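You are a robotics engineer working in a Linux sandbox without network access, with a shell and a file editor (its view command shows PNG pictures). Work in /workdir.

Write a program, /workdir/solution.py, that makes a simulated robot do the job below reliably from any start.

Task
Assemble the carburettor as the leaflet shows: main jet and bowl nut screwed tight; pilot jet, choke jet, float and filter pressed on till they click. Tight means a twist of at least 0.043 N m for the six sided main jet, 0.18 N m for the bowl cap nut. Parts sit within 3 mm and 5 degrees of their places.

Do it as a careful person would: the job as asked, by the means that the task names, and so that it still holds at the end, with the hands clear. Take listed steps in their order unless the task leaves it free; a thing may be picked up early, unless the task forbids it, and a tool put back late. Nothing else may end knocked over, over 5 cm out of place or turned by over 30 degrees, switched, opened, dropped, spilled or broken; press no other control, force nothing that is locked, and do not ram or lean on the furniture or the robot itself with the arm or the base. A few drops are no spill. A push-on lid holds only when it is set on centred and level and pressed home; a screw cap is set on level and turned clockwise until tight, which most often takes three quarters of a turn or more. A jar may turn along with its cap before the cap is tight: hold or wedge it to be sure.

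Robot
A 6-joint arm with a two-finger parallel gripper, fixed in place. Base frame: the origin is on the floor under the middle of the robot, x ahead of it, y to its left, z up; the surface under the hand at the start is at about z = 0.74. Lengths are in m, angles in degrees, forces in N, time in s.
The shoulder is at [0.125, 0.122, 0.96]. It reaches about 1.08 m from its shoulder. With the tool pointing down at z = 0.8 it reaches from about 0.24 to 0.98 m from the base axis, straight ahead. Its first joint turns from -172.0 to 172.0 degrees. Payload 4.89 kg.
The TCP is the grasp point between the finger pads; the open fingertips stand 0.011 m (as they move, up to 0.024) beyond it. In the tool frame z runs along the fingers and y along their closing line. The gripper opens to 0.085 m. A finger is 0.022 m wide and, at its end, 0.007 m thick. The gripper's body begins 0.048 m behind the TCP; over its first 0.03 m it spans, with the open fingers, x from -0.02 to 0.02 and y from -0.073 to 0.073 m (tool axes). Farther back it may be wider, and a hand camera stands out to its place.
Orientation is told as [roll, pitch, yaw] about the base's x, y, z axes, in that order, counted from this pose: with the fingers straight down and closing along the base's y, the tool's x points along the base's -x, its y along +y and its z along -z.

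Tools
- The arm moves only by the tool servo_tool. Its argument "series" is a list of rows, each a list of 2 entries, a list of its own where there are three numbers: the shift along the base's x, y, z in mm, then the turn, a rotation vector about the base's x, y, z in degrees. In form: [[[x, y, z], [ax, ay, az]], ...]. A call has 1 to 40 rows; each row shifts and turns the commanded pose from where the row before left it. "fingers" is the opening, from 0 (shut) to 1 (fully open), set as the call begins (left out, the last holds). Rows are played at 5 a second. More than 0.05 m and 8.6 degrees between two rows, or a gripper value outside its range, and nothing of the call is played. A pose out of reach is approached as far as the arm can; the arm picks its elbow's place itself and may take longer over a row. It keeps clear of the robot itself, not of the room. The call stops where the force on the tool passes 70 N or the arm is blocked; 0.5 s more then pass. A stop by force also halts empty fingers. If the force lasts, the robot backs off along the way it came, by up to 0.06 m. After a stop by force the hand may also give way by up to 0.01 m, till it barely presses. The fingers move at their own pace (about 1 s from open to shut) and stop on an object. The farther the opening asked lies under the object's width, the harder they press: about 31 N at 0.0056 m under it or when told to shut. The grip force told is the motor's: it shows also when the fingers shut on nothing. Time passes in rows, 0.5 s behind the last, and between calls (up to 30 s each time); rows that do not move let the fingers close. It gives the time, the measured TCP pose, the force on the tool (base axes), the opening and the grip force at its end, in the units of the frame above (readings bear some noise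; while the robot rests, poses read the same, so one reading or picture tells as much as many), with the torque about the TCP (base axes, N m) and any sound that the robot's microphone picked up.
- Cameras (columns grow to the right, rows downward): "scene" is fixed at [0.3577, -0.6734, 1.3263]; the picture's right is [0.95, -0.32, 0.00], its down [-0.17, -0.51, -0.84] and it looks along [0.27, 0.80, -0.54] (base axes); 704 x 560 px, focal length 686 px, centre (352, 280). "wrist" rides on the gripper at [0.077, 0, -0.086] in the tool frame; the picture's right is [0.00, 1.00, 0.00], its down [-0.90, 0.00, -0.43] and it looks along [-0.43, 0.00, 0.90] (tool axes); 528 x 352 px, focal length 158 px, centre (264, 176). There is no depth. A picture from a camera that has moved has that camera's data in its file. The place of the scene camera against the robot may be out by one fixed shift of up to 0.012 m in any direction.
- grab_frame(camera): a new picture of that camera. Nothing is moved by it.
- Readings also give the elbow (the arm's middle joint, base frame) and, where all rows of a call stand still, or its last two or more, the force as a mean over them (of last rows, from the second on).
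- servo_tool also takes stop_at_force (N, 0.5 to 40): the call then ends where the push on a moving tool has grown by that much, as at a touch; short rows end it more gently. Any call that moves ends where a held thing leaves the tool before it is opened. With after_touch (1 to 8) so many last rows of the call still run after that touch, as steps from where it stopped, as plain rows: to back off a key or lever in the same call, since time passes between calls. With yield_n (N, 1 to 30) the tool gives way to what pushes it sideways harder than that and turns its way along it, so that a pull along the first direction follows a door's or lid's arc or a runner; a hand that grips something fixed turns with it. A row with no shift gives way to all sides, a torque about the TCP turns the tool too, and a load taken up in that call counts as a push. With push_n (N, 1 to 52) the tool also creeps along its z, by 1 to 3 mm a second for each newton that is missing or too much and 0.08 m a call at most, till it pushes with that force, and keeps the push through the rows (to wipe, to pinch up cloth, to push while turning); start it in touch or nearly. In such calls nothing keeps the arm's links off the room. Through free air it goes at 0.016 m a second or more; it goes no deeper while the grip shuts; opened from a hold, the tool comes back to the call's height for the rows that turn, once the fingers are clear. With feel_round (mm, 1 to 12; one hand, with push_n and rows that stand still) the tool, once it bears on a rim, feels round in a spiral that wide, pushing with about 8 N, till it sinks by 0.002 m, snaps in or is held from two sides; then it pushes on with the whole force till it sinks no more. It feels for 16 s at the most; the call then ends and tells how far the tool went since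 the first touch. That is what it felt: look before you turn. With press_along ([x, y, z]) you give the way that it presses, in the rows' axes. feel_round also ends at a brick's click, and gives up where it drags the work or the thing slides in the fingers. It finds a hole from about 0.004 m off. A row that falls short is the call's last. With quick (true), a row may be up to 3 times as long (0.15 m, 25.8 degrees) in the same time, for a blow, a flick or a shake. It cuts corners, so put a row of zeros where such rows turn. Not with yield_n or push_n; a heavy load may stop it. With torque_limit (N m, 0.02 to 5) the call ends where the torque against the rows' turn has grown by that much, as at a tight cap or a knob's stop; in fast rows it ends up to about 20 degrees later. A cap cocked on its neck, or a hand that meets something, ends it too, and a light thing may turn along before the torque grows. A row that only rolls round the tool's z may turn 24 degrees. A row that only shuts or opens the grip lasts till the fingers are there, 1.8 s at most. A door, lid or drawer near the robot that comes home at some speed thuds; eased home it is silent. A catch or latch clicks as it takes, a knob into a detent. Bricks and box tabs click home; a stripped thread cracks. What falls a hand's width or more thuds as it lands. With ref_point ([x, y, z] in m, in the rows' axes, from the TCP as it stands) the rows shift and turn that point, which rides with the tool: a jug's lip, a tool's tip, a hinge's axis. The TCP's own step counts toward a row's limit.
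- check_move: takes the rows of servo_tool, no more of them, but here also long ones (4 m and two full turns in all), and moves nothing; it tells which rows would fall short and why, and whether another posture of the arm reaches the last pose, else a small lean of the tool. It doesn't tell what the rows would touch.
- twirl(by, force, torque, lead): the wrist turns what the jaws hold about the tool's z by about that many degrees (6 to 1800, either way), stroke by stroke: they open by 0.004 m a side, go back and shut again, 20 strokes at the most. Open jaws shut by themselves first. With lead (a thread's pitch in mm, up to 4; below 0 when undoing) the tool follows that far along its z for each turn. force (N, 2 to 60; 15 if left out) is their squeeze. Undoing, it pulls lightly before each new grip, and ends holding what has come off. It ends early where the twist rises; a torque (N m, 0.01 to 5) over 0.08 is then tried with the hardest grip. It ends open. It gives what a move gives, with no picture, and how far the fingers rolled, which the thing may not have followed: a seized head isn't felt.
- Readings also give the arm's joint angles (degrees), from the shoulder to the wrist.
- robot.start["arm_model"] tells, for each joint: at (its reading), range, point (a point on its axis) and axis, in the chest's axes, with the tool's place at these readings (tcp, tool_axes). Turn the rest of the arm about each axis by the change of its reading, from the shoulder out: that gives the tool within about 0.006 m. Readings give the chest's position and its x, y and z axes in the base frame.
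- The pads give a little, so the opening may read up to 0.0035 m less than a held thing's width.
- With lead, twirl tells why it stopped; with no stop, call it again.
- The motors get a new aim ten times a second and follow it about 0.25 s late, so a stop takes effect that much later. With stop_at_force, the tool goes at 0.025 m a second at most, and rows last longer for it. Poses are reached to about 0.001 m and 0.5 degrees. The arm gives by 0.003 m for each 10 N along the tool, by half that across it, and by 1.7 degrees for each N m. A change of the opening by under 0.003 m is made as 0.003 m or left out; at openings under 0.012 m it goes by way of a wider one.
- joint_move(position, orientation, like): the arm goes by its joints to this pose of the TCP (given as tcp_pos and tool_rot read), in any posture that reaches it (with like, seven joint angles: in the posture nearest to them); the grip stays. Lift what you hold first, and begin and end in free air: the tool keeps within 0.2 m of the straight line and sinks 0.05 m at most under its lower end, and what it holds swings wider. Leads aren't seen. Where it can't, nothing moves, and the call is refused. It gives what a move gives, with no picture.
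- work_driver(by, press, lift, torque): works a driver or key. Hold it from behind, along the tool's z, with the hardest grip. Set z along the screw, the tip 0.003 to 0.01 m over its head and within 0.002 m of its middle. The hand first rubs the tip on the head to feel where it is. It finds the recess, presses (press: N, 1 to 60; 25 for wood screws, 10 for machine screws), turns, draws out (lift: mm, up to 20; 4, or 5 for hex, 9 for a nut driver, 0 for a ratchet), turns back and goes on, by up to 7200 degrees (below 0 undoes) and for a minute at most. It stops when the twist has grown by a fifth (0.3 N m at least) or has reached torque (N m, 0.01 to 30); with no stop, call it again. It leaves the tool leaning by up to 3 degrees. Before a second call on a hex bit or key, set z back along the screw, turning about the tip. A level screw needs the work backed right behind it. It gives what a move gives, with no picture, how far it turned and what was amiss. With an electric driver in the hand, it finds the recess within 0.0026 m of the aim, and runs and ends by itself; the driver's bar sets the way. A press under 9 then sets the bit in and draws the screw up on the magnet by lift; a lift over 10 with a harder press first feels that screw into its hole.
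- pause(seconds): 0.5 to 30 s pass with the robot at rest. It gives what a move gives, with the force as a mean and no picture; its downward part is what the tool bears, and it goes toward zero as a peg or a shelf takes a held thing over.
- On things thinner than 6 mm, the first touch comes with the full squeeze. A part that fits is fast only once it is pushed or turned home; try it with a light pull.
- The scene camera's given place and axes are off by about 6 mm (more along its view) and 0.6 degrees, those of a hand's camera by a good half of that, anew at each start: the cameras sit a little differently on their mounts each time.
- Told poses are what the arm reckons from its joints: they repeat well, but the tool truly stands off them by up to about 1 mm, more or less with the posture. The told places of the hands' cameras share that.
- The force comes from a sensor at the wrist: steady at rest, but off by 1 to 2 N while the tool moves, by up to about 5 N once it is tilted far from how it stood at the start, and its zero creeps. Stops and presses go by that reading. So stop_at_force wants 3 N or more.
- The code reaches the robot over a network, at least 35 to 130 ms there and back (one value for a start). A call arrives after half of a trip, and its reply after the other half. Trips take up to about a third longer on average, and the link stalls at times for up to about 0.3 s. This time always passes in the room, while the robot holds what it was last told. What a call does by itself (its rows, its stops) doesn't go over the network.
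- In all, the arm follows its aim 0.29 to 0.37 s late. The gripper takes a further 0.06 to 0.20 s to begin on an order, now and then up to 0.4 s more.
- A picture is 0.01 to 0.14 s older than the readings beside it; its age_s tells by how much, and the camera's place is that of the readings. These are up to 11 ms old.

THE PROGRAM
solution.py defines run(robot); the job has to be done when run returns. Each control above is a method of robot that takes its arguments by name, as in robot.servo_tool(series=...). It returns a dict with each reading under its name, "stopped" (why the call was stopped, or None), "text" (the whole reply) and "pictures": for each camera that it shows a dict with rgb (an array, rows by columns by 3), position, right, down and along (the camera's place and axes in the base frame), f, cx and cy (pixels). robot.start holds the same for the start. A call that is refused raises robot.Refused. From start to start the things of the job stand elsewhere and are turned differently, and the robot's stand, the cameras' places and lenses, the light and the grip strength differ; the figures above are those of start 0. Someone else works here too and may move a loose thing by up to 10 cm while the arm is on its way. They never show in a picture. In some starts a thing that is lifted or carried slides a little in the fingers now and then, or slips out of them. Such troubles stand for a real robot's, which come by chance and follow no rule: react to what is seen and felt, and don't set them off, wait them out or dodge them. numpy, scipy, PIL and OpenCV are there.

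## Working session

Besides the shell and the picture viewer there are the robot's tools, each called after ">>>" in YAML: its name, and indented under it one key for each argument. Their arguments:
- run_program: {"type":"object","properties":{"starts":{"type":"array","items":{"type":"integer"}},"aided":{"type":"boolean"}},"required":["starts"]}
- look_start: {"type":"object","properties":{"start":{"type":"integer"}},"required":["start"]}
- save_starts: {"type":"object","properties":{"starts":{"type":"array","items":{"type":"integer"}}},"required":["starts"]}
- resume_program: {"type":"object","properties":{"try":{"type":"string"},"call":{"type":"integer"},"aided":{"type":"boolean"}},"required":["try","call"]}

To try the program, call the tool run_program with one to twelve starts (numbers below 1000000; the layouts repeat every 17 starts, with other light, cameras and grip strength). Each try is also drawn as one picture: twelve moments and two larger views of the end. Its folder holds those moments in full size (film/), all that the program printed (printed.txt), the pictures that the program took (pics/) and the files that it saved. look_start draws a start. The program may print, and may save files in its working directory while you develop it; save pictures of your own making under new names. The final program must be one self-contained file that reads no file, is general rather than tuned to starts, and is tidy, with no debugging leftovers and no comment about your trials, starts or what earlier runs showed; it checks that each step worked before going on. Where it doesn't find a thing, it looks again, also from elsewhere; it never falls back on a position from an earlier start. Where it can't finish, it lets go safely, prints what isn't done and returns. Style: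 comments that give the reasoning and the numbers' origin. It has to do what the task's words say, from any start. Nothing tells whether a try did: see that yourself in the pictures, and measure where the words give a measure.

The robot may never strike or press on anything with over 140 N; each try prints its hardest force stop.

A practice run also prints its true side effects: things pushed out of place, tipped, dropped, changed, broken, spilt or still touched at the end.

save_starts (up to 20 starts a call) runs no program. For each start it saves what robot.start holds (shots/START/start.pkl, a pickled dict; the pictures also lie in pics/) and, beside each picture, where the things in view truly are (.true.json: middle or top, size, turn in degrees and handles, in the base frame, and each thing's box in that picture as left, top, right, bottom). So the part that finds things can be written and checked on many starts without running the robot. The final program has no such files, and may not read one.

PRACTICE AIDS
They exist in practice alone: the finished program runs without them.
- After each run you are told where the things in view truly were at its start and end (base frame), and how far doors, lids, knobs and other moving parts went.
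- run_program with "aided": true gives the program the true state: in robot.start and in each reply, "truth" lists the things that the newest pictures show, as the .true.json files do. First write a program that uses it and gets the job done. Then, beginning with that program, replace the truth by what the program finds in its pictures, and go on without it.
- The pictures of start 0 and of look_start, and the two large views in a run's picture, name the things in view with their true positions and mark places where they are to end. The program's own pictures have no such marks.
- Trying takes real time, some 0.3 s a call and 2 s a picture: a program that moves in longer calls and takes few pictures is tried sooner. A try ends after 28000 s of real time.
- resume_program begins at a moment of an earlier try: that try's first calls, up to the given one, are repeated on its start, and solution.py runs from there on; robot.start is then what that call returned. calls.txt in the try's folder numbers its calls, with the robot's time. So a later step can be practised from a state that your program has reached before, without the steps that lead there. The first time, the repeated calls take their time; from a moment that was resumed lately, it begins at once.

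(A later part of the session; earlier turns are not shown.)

>>> run_program:
  starts: [1015,1016,1017,1018,1019,1020,1021,1022,1023,1024,1025,1026]

```text
start 1015: the program ran to its end; ended at 936 s after 358 calls; force stops 0; side effects: none; picture: runs/074_start1015/film.png
truly, at the start (base frame, m): emulsion tube middle [0.658, -0.165, 0.756], turned 153.0 degrees; bowl gasket middle [0.537, -0.287, 0.755], turned -111.0 degrees; drilled float bowl middle [0.542, -0.413, 0.756], turned 85.0 degrees; fibre washer middle [0.51, -0.037, 0.758], turned -92.0 degrees; pilot jet middle [0.412, 0.107, 0.744], turned -79.0 degrees; choke jet middle [0.64, -0.046, 0.745], turned -166.0 degrees; six sided main jet middle [0.559, 0.11, 0.744], turned 27.0 degrees; twin float middle [0.654, -0.306, 0.749], turned 172.0 degrees; bowl cap nut middle [0.454, -0.287, 0.751], turned 54.0 degrees; fuel filter middle [0.456, -0.123, 0.751], turned -62.0 degrees; jet block middle [0.487, 0.009, 0.748], turned -92.0 degrees
truly, at the end (base frame, m): bowl gasket middle [0.6, -0.14, 0.821], turned -90.0 degrees; drilled float bowl middle [0.6, -0.14, 0.837], turned 90.0 degrees; bowl cap nut middle [0.6, -0.14, 0.866], turned 75.0 degrees; fuel filter middle [0.626, -0.19, 0.84], turned -60.0 degrees; ribbed board middle [0.537, -0.287, 0.747], turned -111.0 degrees; carburettor leaflet middle [0.875, -0.194, 0.873], turned -78.0 degrees; peg block middle [0.64, -0.41, 0.748], turned -90.0 degrees; jet block middle [0.487, 0.009, 0.748], turned -92.0 degrees; fifteen amp fuse middle [0.607, -0.54, 0.759], turned -90.0 degrees; slotted block middle [0.58, -0.585, 0.748], turned -90.0 degrees
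The carburettor is assembled.

start 1016: the program ran to its end; ended at 1168 s after 444 calls; force stops 0; side effects: none; picture: runs/074_start1016/film.png
truly, at the start (base frame, m): emulsion tube middle [0.688, -0.072, 0.756], turned -28.0 degrees; bowl gasket middle [0.349, -0.375, 0.755], turned -145.0 degrees; drilled float bowl middle [0.452, -0.264, 0.756], turned 30.0 degrees; fibre washer middle [0.572, -0.238, 0.758], turned -142.0 degrees; pilot jet middle [0.693, -0.302, 0.744], turned 70.0 degrees; choke jet middle [0.652, -0.318, 0.745], turned -122.0 degrees; six sided main jet middle [0.49, -0.357, 0.75], turned 135.0 degrees; twin float middle [0.778, -0.296, 0.749], turned -136.0 degrees; bowl cap nut middle [0.341, -0.531, 0.751], turned -49.0 degrees; fuel filter middle [0.491, -0.464, 0.751], turned 150.0 degrees; ribbed board middle [0.349, -0.375, 0.747], turned -145.0 degrees; ten amp fuse middle [0.221, -0.631, 0.759], turned -135.0 degrees; thirty amp fuse middle [0.2, -0.653, 0.759], turned -135.0 degrees; peg block middle [0.375, -0.601, 0.748], turned -135.0 degrees; fifteen amp fuse middle [0.26, -0.67, 0.759], turned -135.0 degrees; ten amp fuse middle [0.179, -0.674, 0.759], turned -135.0 degrees
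truly, at the end (base frame, m): bowl gasket middle [0.538, -0.382, 0.821], turned -135.0 degrees; drilled float bowl middle [0.537, -0.382, 0.837], turned 45.0 degrees; bowl cap nut middle [0.537, -0.382, 0.866], turned -60.0 degrees; fuel filter middle [0.52, -0.436, 0.84], turned -166.0 degrees; carburettor leaflet middle [0.674, -0.591, 0.873], turned -137.0 degrees; ribbed board middle [0.349, -0.375, 0.747], turned -145.0 degrees; peg block middle [0.375, -0.601, 0.748], turned -135.0 degrees; jet block middle [0.592, -0.191, 0.748], turned -142.0 degrees; fifteen amp fuse middle [0.26, -0.67, 0.759], turned -135.0 degrees; ten amp fuse middle [0.221, -0.631, 0.759], turned -135.0 degrees; twenty amp fuse middle [0.238, -0.691, 0.759], turned -135.0 degrees; thirty amp fuse middle [0.2, -0.653, 0.759], turned -135.0 degrees; slotted block middle [0.209, -0.682, 0.748], turned -135.0 degrees; fifteen amp fuse middle [0.217, -0.712, 0.759], turned -135.0 degrees; ten amp fuse middle [0.179, -0.674, 0.759], turned -135.0 degrees
main jet: the hand met something on its way
The carburettor is assembled.

start 1017: the program ran to its end; ended at 1541 s after 616 calls; force stops 0; side effects: none; picture: runs/074_start1017/film.png
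truly, at the start (base frame, m): float needle middle [0.447, -0.125, 0.748], turned 154.0 degrees; emulsion tube middle [0.699, 0.185, 0.756], turned -124.0 degrees; bowl gasket middle [0.52, -0.233, 0.755], turned -69.0 degrees; drilled float bowl middle [0.668, 0.067, 0.756], turned -66.0 degrees; fibre washer middle [0.505, -0.04, 0.758], turned -106.0 degrees; pilot jet middle [0.59, 0.084, 0.744], turned 173.0 degrees; choke jet middle [0.485, -0.139, 0.745], turned 142.0 degrees; six sided main jet middle [0.595, -0.194, 0.744], turned 79.0 degrees; twin float middle [0.558, 0.144, 0.749], turned 175.0 degrees; bowl cap nut middle [0.496, -0.371, 0.751], turned 83.0 degrees; fuel filter middle [0.611, -0.404, 0.751], turned -4.0 degrees; jet block middle [0.494, 0.011, 0.748], turned -106.0 degrees; ribbed board middle [0.52, -0.233, 0.747], turned -69.0 degrees; carburettor leaflet middle [0.855, -0.163, 0.873], turned -81.0 degrees
truly, at the end (base frame, m): bowl gasket middle [0.6, -0.09, 0.821], turned -90.0 degrees; drilled float bowl middle [0.6, -0.09, 0.837], turned 91.0 degrees; bowl cap nut middle [0.6, -0.09, 0.866], turned 75.0 degrees; fuel filter middle [0.626, -0.14, 0.84], turned -90.0 degrees; ribbed board middle [0.52, -0.233, 0.747], turned -69.0 degrees; carburettor leaflet middle [0.857, -0.165, 0.873], turned -82.0 degrees; peg block middle [0.64, -0.36, 0.748], turned -90.0 degrees; jet block middle [0.494, 0.011, 0.748], turned -106.0 degrees; fifteen amp fuse middle [0.607, -0.49, 0.759], turned -90.0 degrees; ten amp fuse middle [0.553, -0.49, 0.759], turned -90.0 degrees; twenty amp fuse middle [0.607, -0.52, 0.759], turned -90.0 degrees; slotted block middle [0.58, -0.535, 0.748], turned -90.0 degrees
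needle: it slipped out of the fingers
bowl: it slipped out of the fingers
bowl: the hand has no room to take it
bowl: it slipped out of the fingers
bowl: it slipped out of the fingers
The carburettor is assembled.

start 1018: the program ran to its end; ended at 932 s after 381 calls; force stops 0; side effects: none; picture: runs/074_start1018/film.png
truly, at the start (base frame, m): float needle middle [0.637, 0.29, 0.748], turned -33.0 degrees; emulsion tube middle [0.508, -0.019, 0.756], turned 170.0 degrees; bowl gasket middle [0.527, -0.16, 0.755], turned -83.0 degrees; drilled float bowl middle [0.623, -0.116, 0.756], turned -62.0 degrees; fibre washer middle [0.54, 0.116, 0.758], turned -90.0 degrees; pilot jet middle [0.523, 0.041, 0.744], turned -90.0 degrees; choke jet middle [0.414, -0.022, 0.745], turned 158.0 degrees; six sided main jet middle [0.477, -0.035, 0.744], turned 174.0 degrees; twin float middle [0.659, 0.133, 0.749], turned 148.0 degrees; bowl cap nut middle [0.51, -0.339, 0.751], turned -72.0 degrees; fuel filter middle [0.706, -0.037, 0.751], turned 102.0 degrees; ribbed board middle [0.527, -0.16, 0.747], turned -83.0 degrees; ten amp fuse middle [0.553, -0.39, 0.759], turned -90.0 degrees; thirty amp fuse middle [0.553, -0.42, 0.759], turned -90.0 degrees; peg block middle [0.64, -0.26, 0.748], turned -90.0 degrees; fifteen amp fuse middle [0.607, -0.39, 0.759], turned -90.0 degrees
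truly, at the end (base frame, m): bowl gasket middle [0.6, 0.01, 0.821], turned -90.0 degrees; drilled float bowl middle [0.6, 0.01, 0.837], turned -90.0 degrees; fibre washer middle [0.6, 0.01, 0.854], turned -106.0 degrees; bowl cap nut middle [0.6, 0.01, 0.866], turned -31.0 degrees; fuel filter middle [0.626, -0.04, 0.84], turned -60.0 degrees; ribbed board middle [0.527, -0.16, 0.747], turned -83.0 degrees; carburettor leaflet middle [0.852, 0.061, 0.873], turned -89.0 degrees; peg block middle [0.64, -0.26, 0.748], turned -90.0 degrees; jet block middle [0.515, 0.161, 0.748], turned -90.0 degrees; fifteen amp fuse middle [0.607, -0.39, 0.759], turned -90.0 degrees; ten amp fuse middle [0.553, -0.39, 0.759], turned -90.0 degrees; twenty amp fuse middle [0.607, -0.42, 0.759], turned -90.0 degrees; thirty amp fuse middle [0.553, -0.42, 0.759], turned -90.0 degrees; slotted block middle [0.58, -0.435, 0.748], turned -90.0 degrees; fifteen amp fuse middle [0.607, -0.45, 0.759], turned -90.0 degrees; ten amp fuse middle [0.553, -0.45, 0.759], turned -90.0 degrees
The carburettor is assembled.

start 1019: the program ran to its end; ended at 1004 s after 380 calls; force stops 0; side effects: none; picture: runs/074_start1019/film.png
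truly, at the start (base frame, m): float needle middle [0.624, 0.286, 0.748], turned -100.0 degrees; emulsion tube middle [0.638, -0.005, 0.756], turned -116.0 degrees; bowl gasket middle [0.608, -0.194, 0.755], turned -94.0 degrees; drilled float bowl middle [0.755, -0.205, 0.756], turned 157.0 degrees; fibre washer middle [0.685, 0.112, 0.758], turned -83.0 degrees; pilot jet middle [0.805, 0.009, 0.744], turned 2.0 degrees; choke jet middle [0.75, 0.244, 0.745], turned -8.0 degrees; six sided main jet middle [0.757, 0.161, 0.744], turned 79.0 degrees; twin float middle [0.581, 0.027, 0.749], turned 76.0 degrees; bowl cap nut middle [0.575, -0.08, 0.751], turned 65.0 degrees; fuel filter middle [0.651, -0.301, 0.751], turned 61.0 degrees; jet block middle [0.655, 0.153, 0.748], turned -83.0 degrees
truly, at the end (base frame, m): bowl gasket middle [0.7, -0.04, 0.821], turned -90.0 degrees; drilled float bowl middle [0.7, -0.04, 0.837], turned -90.0 degrees; bowl cap nut middle [0.7, -0.04, 0.866], turned 30.0 degrees; fuel filter middle [0.726, -0.09, 0.84], turned -59.0 degrees; ribbed board middle [0.608, -0.194, 0.747], turned -94.0 degrees; carburettor leaflet middle [0.966, -0.078, 0.873], turned -90.0 degrees; peg block middle [0.74, -0.31, 0.748], turned -90.0 degrees; jet block middle [0.655, 0.153, 0.748], turned -83.0 degrees; fifteen amp fuse middle [0.707, -0.44, 0.759], turned -90.0 degrees; ten amp fuse middle [0.653, -0.44, 0.759], turned -90.0 degrees; twenty amp fuse middle [0.707, -0.47, 0.759], turned -90.0 degrees; thirty amp fuse middle [0.653, -0.47, 0.759], turned -90.0 degrees; slotted block middle [0.68, -0.485, 0.748], turned -90.0 degrees; fifteen amp fuse middle [0.707, -0.5, 0.759], turned -90.0 degrees; ten amp fuse middle [0.653, -0.5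, 0.759], turned -90.0 degrees
The carburettor is assembled.

start 1020: the program ran to its end; ended at 1085 s after 403 calls; force stops 0; side effects: none; picture: runs/074_start1020/film.png
truly, at the start (base frame, m): float needle middle [0.62, -0.171, 0.748], turned 69.0 degrees; bowl gasket middle [0.638, -0.254, 0.755], turned -113.0 degrees; drilled float bowl middle [0.547, -0.055, 0.756], turned 2.0 degrees; fibre washer middle [0.637, 0.098, 0.758], turned -92.0 degrees; pilot jet middle [0.654, -0.159, 0.744], turned -40.0 degrees; choke jet middle [0.608, -0.018, 0.745], turned -142.0 degrees; six sided main jet middle [0.716, 0.134, 0.744], turned -11.0 degrees; twin float middle [0.74, 0.241, 0.749], turned 53.0 degrees; bowl cap nut middle [0.725, -0.173, 0.751], turned -139.0 degrees; fuel filter middle [0.623, -0.069, 0.751], turned -137.0 degrees; ten amp fuse middle [0.653, -0.44, 0.759], turned -90.0 degrees; thirty amp fuse middle [0.653, -0.47, 0.759], turned -90.0 degrees; ten amp fuse middle [0.653, -0.5, 0.759], turned -90.0 degrees; ribbed board middle [0.638, -0.254, 0.747], turned -113.0 degrees; fifteen amp fuse middle [0.707, -0.44, 0.759], turned -90.0 degrees; slotted block middle [0.68, -0.485, 0.748], turned -90.0 degrees
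truly, at the end (base frame, m): bowl gasket middle [0.7, -0.04, 0.821], turned -90.0 degrees; drilled float bowl middle [0.7, -0.04, 0.837], turned 91.0 degrees; fibre washer middle [0.7, -0.039, 0.854], turned -107.0 degrees; bowl cap nut middle [0.7, -0.04, 0.866], turned -149.0 degrees; fuel filter middle [0.726, -0.09, 0.84], turned -43.0 degrees; carburettor leaflet middle [0.904, 0.051, 0.873], turned -91.0 degrees; ribbed board middle [0.638, -0.254, 0.747], turned -113.0 degrees; peg block middle [0.74, -0.31, 0.748], turned -90.0 degrees; jet block middle [0.614, 0.144, 0.748], turned -92.0 degrees; fifteen amp fuse middle [0.707, -0.44, 0.759], turned -90.0 degrees; ten amp fuse middle [0.653, -0.44, 0.759], turned -90.0 degrees; twenty amp fuse middle [0.707, -0.47, 0.759], turned -90.0 degrees; thirty amp fuse middle [0.653, -0.47, 0.759], turned -90.0 degrees; slotted block middle [0.68, -0.485, 0.748], turned -90.0 degrees; fifteen amp fuse middle [0.707, -0.5, 0.759], turned -90.0 degrees; ten amp fuse middle [0.653, -0.5, 0.759], turned -90.0 degrees
The carburettor is assembled.

start 1021: the program ran to its end; ended at 1032 s after 411 calls; force stops 0; side effects: none; picture: runs/074_start1021/film.png
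truly, at the start (base frame, m): emulsion tube middle [0.833, 0.175, 0.756], turned 50.0 degrees; bowl gasket middle [0.668, -0.132, 0.755], turned -79.0 degrees; drilled float bowl middle [0.767, -0.065, 0.756], turned -55.0 degrees; fibre washer middle [0.653, 0.259, 0.758], turned -73.0 degrees; pilot jet middle [0.824, 0.081, 0.744], turned 16.0 degrees; choke jet middle [0.637, 0.052, 0.745], turned 177.0 degrees; six sided main jet middle [0.831, 0.002, 0.744], turned 63.0 degrees; twin float middle [0.537, 0.122, 0.749], turned 82.0 degrees; bowl cap nut middle [0.564, -0.031, 0.751], turned 45.0 degrees; fuel filter middle [0.555, -0.2, 0.751], turned -131.0 degrees; jet block middle [0.616, 0.295, 0.748], turned -73.0 degrees
truly, at the end (base frame, m): bowl gasket middle [0.7, 0.06, 0.821], turned -90.0 degrees; drilled float bowl middle [0.7, 0.06, 0.837], turned -90.0 degrees; fibre washer middle [0.7, 0.06, 0.854], turned -89.0 degrees; bowl cap nut middle [0.7, 0.06, 0.866], turned 43.0 degrees; fuel filter middle [0.726, 0.01, 0.84], turned -106.0 degrees; peg block middle [0.74, -0.21, 0.748], turned -90.0 degrees; carburettor leaflet middle [0.968, 0.147, 0.873], turned -92.0 degrees; jet block middle [0.616, 0.295, 0.748], turned -73.0 degrees; fifteen amp fuse middle [0.707, -0.34, 0.759], turned -90.0 degrees; slotted block middle [0.68, -0.385, 0.748], turned -90.0 degrees
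The carburettor is assembled.

start 1022: the program ran to its end; ended at 2672 s after 564 calls; force stops 0; side effects: none; picture: runs/074_start1022/film.png
truly, at the start (base frame, m): float needle middle [0.829, 0.287, 0.748], turned 38.0 degrees; emulsion tube middle [0.799, 0.244, 0.756], turned 70.0 degrees; bowl gasket middle [0.736, -0.092, 0.755], turned -104.0 degrees; drilled float bowl middle [0.572, -0.117, 0.756], turned -155.0 degrees; fibre washer middle [0.677, 0.214, 0.758], turned -99.0 degrees; pilot jet middle [0.855, 0.047, 0.744], turned 99.0 degrees; choke jet middle [0.662, 0.147, 0.745], turned -87.0 degrees; six sided main jet middle [0.658, -0.03, 0.744], turned -72.0 degrees; twin float middle [0.772, 0.373, 0.749], turned 65.0 degrees; bowl cap nut middle [0.646, 0.102, 0.751], turned 28.0 degrees; fuel filter middle [0.834, -0.054, 0.751], turned 135.0 degrees; ten amp fuse middle [0.703, -0.34, 0.759], turned -90.0 degrees; thirty amp fuse middle [0.703, -0.37, 0.759], turned -90.0 degrees; ten amp fuse middle [0.703, -0.4, 0.759], turned -90.0 degrees; fifteen amp fuse middle [0.757, -0.34, 0.759], turned -90.0 degrees; twenty amp fuse middle [0.757, -0.37, 0.759], turned -90.0 degrees
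truly, at the end (base frame, m): bowl gasket middle [0.75, 0.06, 0.821], turned -90.0 degrees; drilled float bowl middle [0.75, 0.06, 0.837], turned -90.0 degrees; bowl cap nut middle [0.75, 0.06, 0.866], turned 46.0 degrees; fuel filter middle [0.776, 0.01, 0.84], turned -75.0 degrees; ribbed board middle [0.736, -0.092, 0.747], turned -104.0 degrees; carburettor leaflet middle [1.021, 0.082, 0.873], turned -76.0 degrees; peg block middle [0.79, -0.21, 0.748], turned -90.0 degrees; jet block middle [0.659, 0.262, 0.748], turned -99.0 degrees; fifteen amp fuse middle [0.757, -0.34, 0.759], turned -90.0 degrees; ten amp fuse middle [0.703, -0.34, 0.759], turned -90.0 degrees; twenty amp fuse middle [0.757, -0.37, 0.759], turned -90.0 degrees; thirty amp fuse middle [0.703, -0.37, 0.759], turned -90.0 degrees; slotted block middle [0.73, -0.385, 0.748], turned -90.0 degrees; fifteen amp fuse middle [0.757, -0.4, 0.759], turned -90.0 degrees; ten amp fuse middle [0.703, -0.4, 0.759], turned -90.0 degrees
main jet: it does not come tight
main jet: it does not come tight
main jet: it does not come tight
main jet: it does not come tight
main jet: it does not come tight
main jet: it does not come tight
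main jet: it does not come tight
main jet: it does not come tight
main jet: it does not come tight
main jet: it is not felt in its place
The carburettor is assembled.

start 1023: the program ran to its end; ended at 1094 s after 419 calls; force stops 0; side effects: none; picture: runs/074_start1023/film.png
truly, at the start (base frame, m): float needle middle [0.606, -0.033, 0.748], turned -65.0 degrees; emulsion tube middle [0.789, -0.114, 0.756], turned -12.0 degrees; bowl gasket middle [0.55, -0.119, 0.755], turned -101.0 degrees; drilled float bowl middle [0.758, -0.212, 0.756], turned -109.0 degrees; fibre washer middle [0.66, 0.069, 0.758], turned -95.0 degrees; pilot jet middle [0.778, 0.138, 0.744], turned 49.0 degrees; choke jet middle [0.753, 0.062, 0.745], turned 164.0 degrees; six sided main jet middle [0.81, -0.067, 0.744], turned 180.0 degrees; twin float middle [0.534, 0.072, 0.749], turned 100.0 degrees; bowl cap nut middle [0.595, -0.331, 0.751], turned 46.0 degrees; fuel filter middle [0.639, -0.299, 0.751], turned 171.0 degrees; ribbed board middle [0.55, -0.119, 0.747], turned -101.0 degrees; jet block middle [0.64, 0.116, 0.748], turned -95.0 degrees; carburettor leaflet middle [0.947, -0.123, 0.873], turned -91.0 degrees; peg block middle [0.687, -0.312, 0.748], turned -110.0 degrees
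truly, at the end (base frame, m): bowl gasket middle [0.7, -0.04, 0.821], turned -90.0 degrees; drilled float bowl middle [0.7, -0.04, 0.837], turned -90.0 degrees; fibre washer middle [0.7, -0.04, 0.854], turned -110.0 degrees; bowl cap nut middle [0.7, -0.04, 0.866], turned 30.0 degrees; fuel filter middle [0.726, -0.09, 0.84], turned -160.0 degrees; carburettor leaflet middle [0.947, -0.123, 0.873], turned -91.0 degrees; ribbed board middle [0.55, -0.119, 0.747], turned -101.0 degrees; peg block middle [0.687, -0.312, 0.748], turned -110.0 degrees; jet block middle [0.64, 0.116, 0.748], turned -95.0 degrees; fifteen amp fuse middle [0.707, -0.44, 0.759], turned -90.0 degrees; ten amp fuse middle [0.653, -0.44, 0.759], turned -90.0 degrees; twenty amp fuse middle [0.707, -0.47, 0.759], turned -90.0 degrees; thirty amp fuse middle [0.653, -0.47, 0.759], turned -90.0 degrees; slotted block middle [0.68, -0.485, 0.748], turned -90.0 degrees; fifteen amp fuse middle [0.707, -0.5, 0.759], turned -90.0 degrees; ten amp fuse middle [0.653, -0.5, 0.759], turned -90.0 degrees
needle: it slipped out of the fingers
The carburettor is assembled.

start 1024: the program ran to its end; ended at 891 s after 359 calls; force stops 0; side effects: none; picture: runs/074_start1024/film.png
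truly, at the start (base frame, m): emulsion tube middle [0.471, 0.149, 0.756], turned -100.0 degrees; bowl gasket middle [0.557, -0.122, 0.755], turned -62.0 degrees; drilled float bowl middle [0.664, -0.09, 0.756], turned 77.0 degrees; fibre washer middle [0.642, 0.173, 0.758], turned -91.0 degrees; pilot jet middle [0.755, 0.311, 0.744], turned -99.0 degrees; choke jet middle [0.555, 0.1, 0.745], turned 41.0 degrees; six sided main jet middle [0.603, 0.319, 0.744], turned -116.0 degrees; twin float middle [0.717, 0.211, 0.749], turned -35.0 degrees; bowl cap nut middle [0.834, -0.171, 0.751], turned 145.0 degrees; fuel filter middle [0.523, -0.191, 0.751], turned 0.0 degrees; ribbed board middle [0.557, -0.122, 0.747], turned -62.0 degrees; ten amp fuse middle [0.603, -0.34, 0.759], turned -90.0 degrees; thirty amp fuse middle [0.603, -0.37, 0.759], turned -90.0 degrees; peg block middle [0.69, -0.21, 0.748], turned -90.0 degrees; fifteen amp fuse middle [0.657, -0.34, 0.759], turned -90.0 degrees; ten amp fuse middle [0.603, -0.4, 0.759], turned -90.0 degrees
truly, at the end (base frame, m): bowl gasket middle [0.65, 0.06, 0.821], turned -90.0 degrees; drilled float bowl middle [0.65, 0.06, 0.837], turned 90.0 degrees; bowl cap nut middle [0.65, 0.06, 0.866], turned 162.0 degrees; fuel filter middle [0.676, 0.01, 0.84], turned -60.0 degrees; ribbed board middle [0.557, -0.122, 0.747], turned -62.0 degrees; carburettor leaflet middle [0.922, 0.114, 0.873], turned -92.0 degrees; peg block middle [0.69, -0.21, 0.748], turned -90.0 degrees; jet block middle [0.618, 0.219, 0.748], turned -91.0 degrees; fifteen amp fuse middle [0.657, -0.34, 0.759], turned -90.0 degrees; ten amp fuse middle [0.603, -0.34, 0.759], turned -90.0 degrees; twenty amp fuse middle [0.657, -0.37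, 0.759], turned -90.0 degrees; thirty amp fuse middle [0.603, -0.37, 0.759], turned -90.0 degrees; slotted block middle [0.63, -0.385, 0.748], turned -90.0 degrees; fifteen amp fuse middle [0.657, -0.4, 0.759], turned -90.0 degrees
The carburettor is assembled.

start 1025: the program ran to its end; ended at 1233 s after 481 calls; force stops 0; side effects: none; picture: runs/074_start1025/film.png
truly, at the start (base frame, m): float needle middle [0.641, -0.176, 0.748], turned -97.0 degrees; emulsion tube middle [0.729, 0.017, 0.756], turned 70.0 degrees; bowl gasket middle [0.541, -0.14, 0.755], turned -99.0 degrees; drilled float bowl middle [0.73, -0.211, 0.756], turned 101.0 degrees; fibre washer middle [0.608, 0.151, 0.758], turned -84.0 degrees; pilot jet middle [0.496, 0.044, 0.744], turned 86.0 degrees; choke jet middle [0.527, 0.017, 0.745], turned -107.0 degrees; six sided main jet middle [0.571, 0.269, 0.744], turned -148.0 degrees; twin float middle [0.753, 0.198, 0.749], turned -84.0 degrees; bowl cap nut middle [0.5, -0.279, 0.751], turned 23.0 degrees; fuel filter middle [0.621, -0.299, 0.751], turned 125.0 degrees; ribbed board middle [0.541, -0.14, 0.747], turned -99.0 degrees; carburettor leaflet middle [0.919, 0.007, 0.873], turned -87.0 degrees; peg block middle [0.673, -0.341, 0.748], turned -86.0 degrees
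truly, at the end (base frame, m): bowl gasket middle [0.65, -0.039, 0.821], turned -90.0 degrees; drilled float bowl middle [0.65, -0.04, 0.837], turned 90.0 degrees; fibre washer middle [0.65, -0.04, 0.854], turned -99.0 degrees; bowl cap nut middle [0.65, -0.04, 0.866], turned 29.0 degrees; fuel filter middle [0.676, -0.09, 0.84], turned -105.0 degrees; ribbed board middle [0.541, -0.14, 0.747], turned -99.0 degrees; carburettor leaflet middle [0.919, 0.007, 0.873], turned -87.0 degrees; peg block middle [0.673, -0.341, 0.748], turned -86.0 degrees; jet block middle [0.578, 0.193, 0.748], turned -84.0 degrees; fifteen amp fuse middle [0.657, -0.44, 0.759], turned -90.0 degrees; ten amp fuse middle [0.603, -0.44, 0.759], turned -90.0 degrees; twenty amp fuse middle [0.657, -0.47, 0.759], turned -90.0 degrees; thirty amp fuse middle [0.603, -0.47, 0.759], turned -90.0 degrees; slotted block middle [0.63, -0.485, 0.748], turned -90.0 degrees; fifteen amp fuse middle [0.657, -0.5, 0.759], turned -90.0 degrees; ten amp fuse middle [0.603, -0.5, 0.759], turned -90.0 degrees
needle: it slipped out of the fingers
needle: it slipped out of the fingers
needle: it slipped out of the fingers
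The carburettor is assembled.

start 1026: the program ran to its end; ended at 1032 s after 423 calls; force stops 0; side effects: none; picture: runs/074_start1026/film.png
truly, at the start (base frame, m): emulsion tube middle [0.603, 0.069, 0.756], turned -5.0 degrees; bowl gasket middle [0.659, -0.329, 0.755], turned -99.0 degrees; drilled float bowl middle [0.598, -0.136, 0.756], turned -129.0 degrees; fibre washer middle [0.746, 0.048, 0.758], turned -93.0 degrees; pilot jet middle [0.844, -0.181, 0.744], turned -98.0 degrees; choke jet middle [0.695, -0.045, 0.745], turned -145.0 degrees; six sided main jet middle [0.68, -0.006, 0.744], turned -102.0 degrees; twin float middle [0.841, 0.01, 0.749], turned -139.0 degrees; bowl cap nut middle [0.6, -0.405, 0.751], turned -43.0 degrees; fuel filter middle [0.82, -0.504, 0.751], turned 171.0 degrees; jet block middle [0.723, 0.094, 0.748], turned -93.0 degrees
truly, at the end (base frame, m): drilled float bowl middle [0.75, -0.14, 0.837], turned -90.0 degrees; bowl cap nut middle [0.75, -0.14, 0.866], turned -45.0 degrees; fuel filter middle [0.776, -0.19, 0.84], turned -92.0 degrees; ribbed board middle [0.659, -0.329, 0.747], turned -99.0 degrees; carburettor leaflet middle [1.016, -0.159, 0.873], turned -87.0 degrees; peg block middle [0.79, -0.41, 0.748], turned -90.0 degrees; jet block middle [0.723, 0.094, 0.748], turned -93.0 degrees; fifteen amp fuse middle [0.757, -0.54, 0.759], turned -90.0 degrees; slotted block middle [0.73, -0.585, 0.748], turned -90.0 degrees
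The carburettor is assembled.
```

```bash
cd /workdir && ls runs/074_start1022 && grep -n 'twirl' runs/074_start1022/calls.txt | cut -c1-200 | head -70; head -5 runs/074_start1022/calls.txt | cut -c1-300; ls runs/074_start1022/pics | grep png | tr '\n' ' '
```

```text
calls.txt
film
film.png
pics
printed.txt
solution.py
181:181 393.2 s twirl
182:182 431.2 s twirl
183:183 461.7 s twirl
184:184 500.1 s twirl
185:185 538.7 s twirl
196:196 586.0 s twirl
197:197 624.0 s twirl
198:198 654.2 s twirl
199:199 692.5 s twirl
200:200 730.8 s twirl
214:214 781.2 s twirl
215:215 819.5 s twirl
216:216 849.7 s twirl
217:217 887.4 s twirl
218:218 926.0 s twirl
229:229 973.0 s twirl
230:230 1011.3 s twirl
231:231 1041.2 s twirl
232:232 1080.1 s twirl
233:233 1118.5 s twirl
245:245 1166.5 s twirl
246:246 1204.2 s twirl
247:247 1235.1 s twirl
248:248 1273.1 s twirl
249:249 1311.7 s twirl
263:263 1362.1 s twirl
264:264 1400.1 s twirl
265:265 1430.0 s twirl
266:266 1468.0 s twirl
267:267 1506.6 s twirl
279:279 1555.0 s twirl
280:280 1593.4 s twirl
281:281 1624.0 s twirl
282:282 1662.3 s twirl
283:283 1700.9 s twirl
294:294 1747.9 s twirl
295:295 1786.2 s twirl
296:296 1817.0 s twirl
297:297 1855.0 s twirl
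298:298 1893.3 s twirl
312:312 1944.0 s twirl
313:313 1981.8 s twirl
314:314 2002.1 s twirl
315:315 2004.3 s twirl
316:316 2006.5 s twirl
381:381 2173.4 s twirl
382:382 2211.1 s twirl
383:383 2226.7 s twirl
384:384 2238.5 s twirl
533:533 2535.7 s twirl
534:534 2576.4 s twirl
535:535 2601.4 s twirl
536:536 2613.4 s twirl
1 6.9 s servo_tool
2 7.0 s grab_frame
3 11.4 s servo_tool
4 11.5 s grab_frame
5 14.0 s servo_tool
000_scene.png 000_wrist.png 003_wrist.png 005_wrist.png 008_wrist.png 010_wrist.png 013_wrist.png 015_wrist.png 018_wrist.png 021_wrist.png 023_wrist.png 025_wrist.png 028_wrist.png 030_wrist.png 032_wrist.png 035_wrist.png 037_wrist.png 040_wrist.png 044_wrist.png 047_wrist.png 060_wrist.png 077_wrist.png 080_wrist.png 084_wrist.png 092_wrist.png 113_wrist.png 116_wrist.png 118_wrist.png 130_wrist.png 144_wrist.png 146_wrist.png 148_wrist.png 151_wrist.png 161_wrist.png 183_wrist.png 185_wrist.png 188_wrist.png 199_wrist.png 383_wrist.png 385_wrist.png 387_wrist.png 389_wrist.png 391_wrist.png 393_wrist.png 395_wrist.png 409_wrist.png 411_wrist.png 413_wrist.png 422_wrist.png 454_wrist.png 456_wrist.png 458_wrist.png 467_wrist.png 485_wrist.png 487_wrist.png 489_wrist.png 509_wrist.png 518_wrist.png 520_wrist.png 522_wrist.png 524_wrist.png 526_wrist.png 536_wrist.png 548_wrist.png 550_wrist.png 552_wrist.png 554_wrist.png 556_wrist.png 566_wrist.png 573_wrist.png 575_wrist.png 577_wrist.png 579_wrist.png 582_wrist.png 590_wrist.png 607_wrist.png 609_wrist.png 611_wrist.png 620_wrist.png 
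```

View /workdir/runs/074_start1022/film.png

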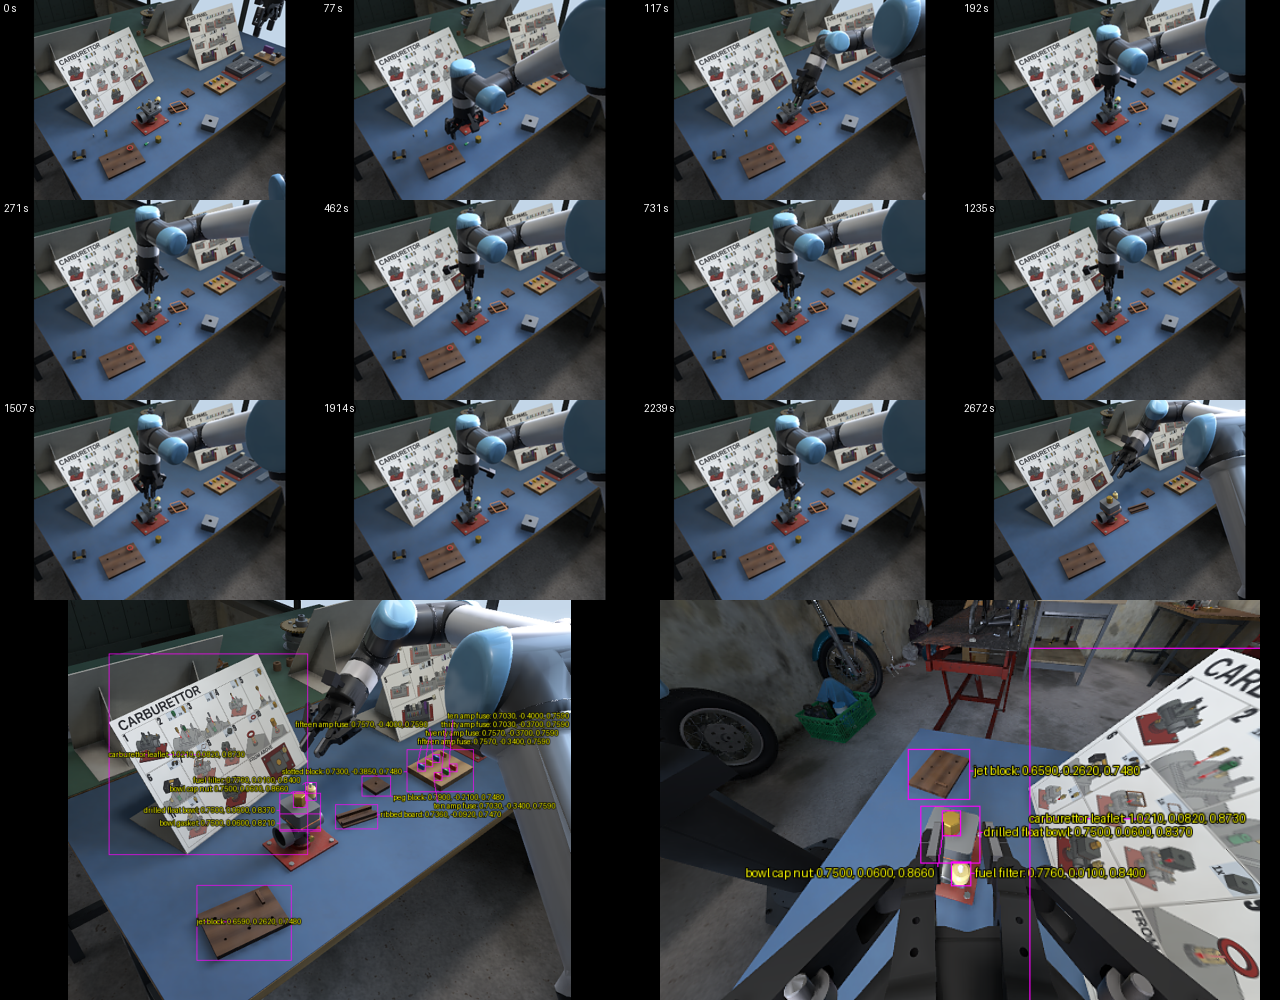

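```bash
cd /workdir && cat src/b_models.py | sed -n 1,90p; sed -n 1,40p src/a_geom.py
```

```text
# ---------------------------------------------------------------------------
# The things. Sizes are measured from camera pictures, to about 0.2 mm.
# A part's z runs along its axis as assembled, from its lower end up.
# ---------------------------------------------------------------------------

TABLE = 740.0  # as told; measured anew from the body


def along_y(corners, z):
    return apply(shift(z=z) @ turn(x=-90), corners)


def along_x(corners, y, z):
    return apply(shift(y=y, z=z) @ turn(y=90), corners)


def body_solids():
    """Origin on the table under the tower; x points to the forks and the leaflet."""
    solids = [('red', box(-49.7, 49.7, -64.8, 64.8, 0, 6)),             # foot plate
              ('grey', rod(24, 6, 12, sides=32)),                       # collar
              ('grey', rod(19, 12, 50, sides=32)),                      # post
              ('grey', slab(outline(33.1, 29.1, 6), 75, 80)),           # flange, which bears the gasket
              ('grey', slab(outline(29.6, 25.6, 3.1), 80, 84)),         # deck, which centres it
              ('grey', box(-22, 22, -20, 20, 60, 75)),                  # neck
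              ('grey', box(19.2, 33.2, -57.5, -20, 68, 73)),            # inlet arm
              ('brass', rod(2.55, 73, 85.5, 26.1, -50.5)),              # spigot for the filter
              ('grey', along_y(rod(24.1, 33, 54.3, sides=40), 51.8)),   # barrel, in four lengths
              ('grey', along_y(lathe([(17.4, 27), (24.1, 33)], sides=40), 51.8)),
              ('grey', along_y(rod(20, -30, 30, sides=40), 51.8)),
              ('grey', along_y(rod(17.4, -51.6, -30, sides=40), 51.8)),
              ('brass', along_x(rod(7, -39.3, -34.6), 0, 44)),          # knob, its spring and its boss
              ('black', along_x(rod(3.5, -34.6, -26), 0, 44)),
              ('grey', along_x(rod(4.7, -26, -10), 0, 44))]
    solids += [('steel', rod(5.5, 6, 10, x, y, 6)) for x in (-39.2, 39.2) for y in (-54.1, 54.1)]   # bolts
    # Choke socket, pilot socket, tower and needle seat, each with its dark bore.
    for colour, x, y, r, bore, top in (('grey', -21, -13, 6, 3.4, 93), ('grey', -21, 13, 5.25, 2.55, 92.7),
                                       ('grey', 0, 0, 7, 4.8, 118), ('brass', 16, 0, 5, 2.85, 92)):
        solids += [(colour, rod(r, 84, top, x, y)), ('black', rod(bore, top - 1, top + 0.1, x, y))]
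    # The two forks that take the float's pin.
    for y in (-17, 17):
        solids += [('grey', box(x0, x1, y - 1.9, y + 1.9, z0, z1)) for x0, x1, z0, z1 in
                   ((20.5, 28.5, 84, 98.9), (20.5, 22.65, 98.9, 104.4), (26.35, 28.5, 98.9, 104.4))]
    return solids


def float_solids():
    """Two black lobes, joined by a brass plate to the steel hinge pin."""
    solids = []
    for side in (-1, 1):
        middle = (side * 15.85, -5.35)
        solids.append(('black', np.vstack([slab(outline(6.45, 15.15, 2, 3) + middle, 1.2, 17.4),
                                           slab(outline(5.25, 13.95, 1, 3) + middle, 0, 18.6)])))
    return solids + [('steel', along_x(rod(1.5, -20, 20, sides=16), 17.6, 12.2)),
                     ('brass', box(-12.3, 12.3, 4.7, 17.6, 11.7, 12.7))]


def circle(r):
    return rod(r, 0, 1)[:24, :2]


# Name, spacing of the samples along its edges (about a pixel of a close picture), solids.
SHAPES = {name: Shape(solids, spacing) for name, spacing, solids in (
    ('body', 1.5, body_solids()),
    ('choke jet', 0.8, [('steel', lathe([(2.1, 0), (2.6, 0.5), (2.6, 8.2)])), ('green', rod(4.9, 8.2, 19))]),
    ('pilot jet', 0.8, [('brass', lathe([(1.35, 0), (1.85, 0.5), (1.85, 8)])), ('brass', rod(3.9, 8, 19))]),
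    ('needle', 0.8, [('pink', lathe([(1, 0), (2.2, 3)])), ('steel', lathe([(2.5, 3), (2.5, 15.1), (2.1, 15.5)]))]),
    ('tube', 0.8, [('brass', rod(3.4, 0, 26)), ('brass', rod(5.5, 26, 32)), ('brass', rod(2.6, 31, 32.1))]),
    ('main jet', 0.8, [('brass', lathe([(2.1, 0), (2.5, 0.4), (2.5, 4.7)])),
                       ('brass', apply(turn(z=30), rod(5.15, 4.7, 12.6, sides=6)))]),
    ('float', 1.0, float_solids()),
    ('gasket', 1.5, [('orange', c) for c in ring(outline(30.1, 34, 7), outline(26.1, 30, 3), 0, 1.5)]),
    ('bowl', 1.5, [('grey', c) for c in ring(outline(29.1, 33.2, 6.2, 3), outline(26.3, 30.4, 3.4, 3), 0, 28.5)]
     + [('grey', slab(outline(29.1, 33.2, 6.2, 3), 28.5, 31)), ('black', rod(7.2, 30, 31.1)),
        ('black', slab(outline(26.4, 30.5, 3.4, 3), 28.4, 29)), ('black', rod(7.2, 28.2, 28.4))]),
    ('washer', 1.0, [('red', c) for c in ring(circle(12.1), circle(7.35), 0, 2)]),
    ('nut', 1.0, [('brass', apply(turn(z=30), lathe([(12.7, 0), (12.7, 21.1), (11.3, 23)], sides=6))),
                  ('brass', rod(7.1, -0.1, 1))]),
    ('filter', 1.0, [('black', rod(6.3, 0, 15.2)), ('white', rod(3, 42, 52)),
                     ('cream', lathe([(9, 15.2), (11, 17.2), (11, 40), (9, 42)]))]),
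    ('jet block', 4.0, [('wood', box(-70, 70, -50, 50, 0, 10)), ('wood', box(43, 47, 9, 41, 10, 17))]),
    ('ribbed board', 3.0, [('wood', box(-45, 45, -20, 20, 0, 6)), ('wood', box(-45, 45, -16, -8, 6, 14)),
                           ('wood', box(-45, 45, 8, 16, 6, 14))]),
    ('peg block', 3.0, [('wood', box(-25, 25, -25, 25, 0, 10)), ('wood', rod(2.5, 10, 17))]),
    ('fuse block', 4.0, [('pine', box(-65, 65, -55, 55, 0, 16)), ('pine', box(-48, 48, -38, 38, 16, 24))]),
    ('leaflet', 8.0, [('white', np.array([(x, y, z) for x, z in ((0, 0), (193, 0), (193, 265))
                                          for y in (-210, 210)], float))]),
)}
SHAPES['other leaflet'] = SHAPES['leaflet']   # the fuses have one too
"""Assembles the carburettor in the leaflet's order.

The wrist camera finds the body and the parts by fitting solid models to the colours and edges in its
pictures. Each part is found anew just before its turn, taken by a grasp that leaves the hand room both
where it lies and at its seat, offered to the seat under a light push, and pressed or screwed home.
A step counts as done only when its click is heard, its twist or height is felt, or the part is seen
in its place. After a mishap the part is looked for again and taken from wherever it is.
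"""
from contextlib import suppress
from functools import cache, cached_property
from itertools import islice, product
from typing import NamedTuple

import cv2
import numpy as np
from scipy import ndimage
from scipy.spatial import ConvexHull, cKDTree
from scipy.spatial.transform import Rotation


# ---------------------------------------------------------------------------
# Poses: 4 x 4 matrices in the base frame unless told otherwise; lengths in mm, angles in degrees.
# ---------------------------------------------------------------------------

def shift(x=0.0, y=0.0, z=0.0):
    T = np.eye(4)
    T[:3, 3] = x, y, z
    return T


def turn(x=0.0, y=0.0, z=0.0):
    """Rotation by the rotation vector (x, y, z)."""
    T = np.eye(4)
    T[:3, :3] = Rotation.from_rotvec([x, y, z], degrees=True).as_matrix()
    return T


def twist(v):
    """Pose from six numbers: a shift and a rotation vector."""
    return shift(*v[:3]) @ turn(*v[3:6])
```

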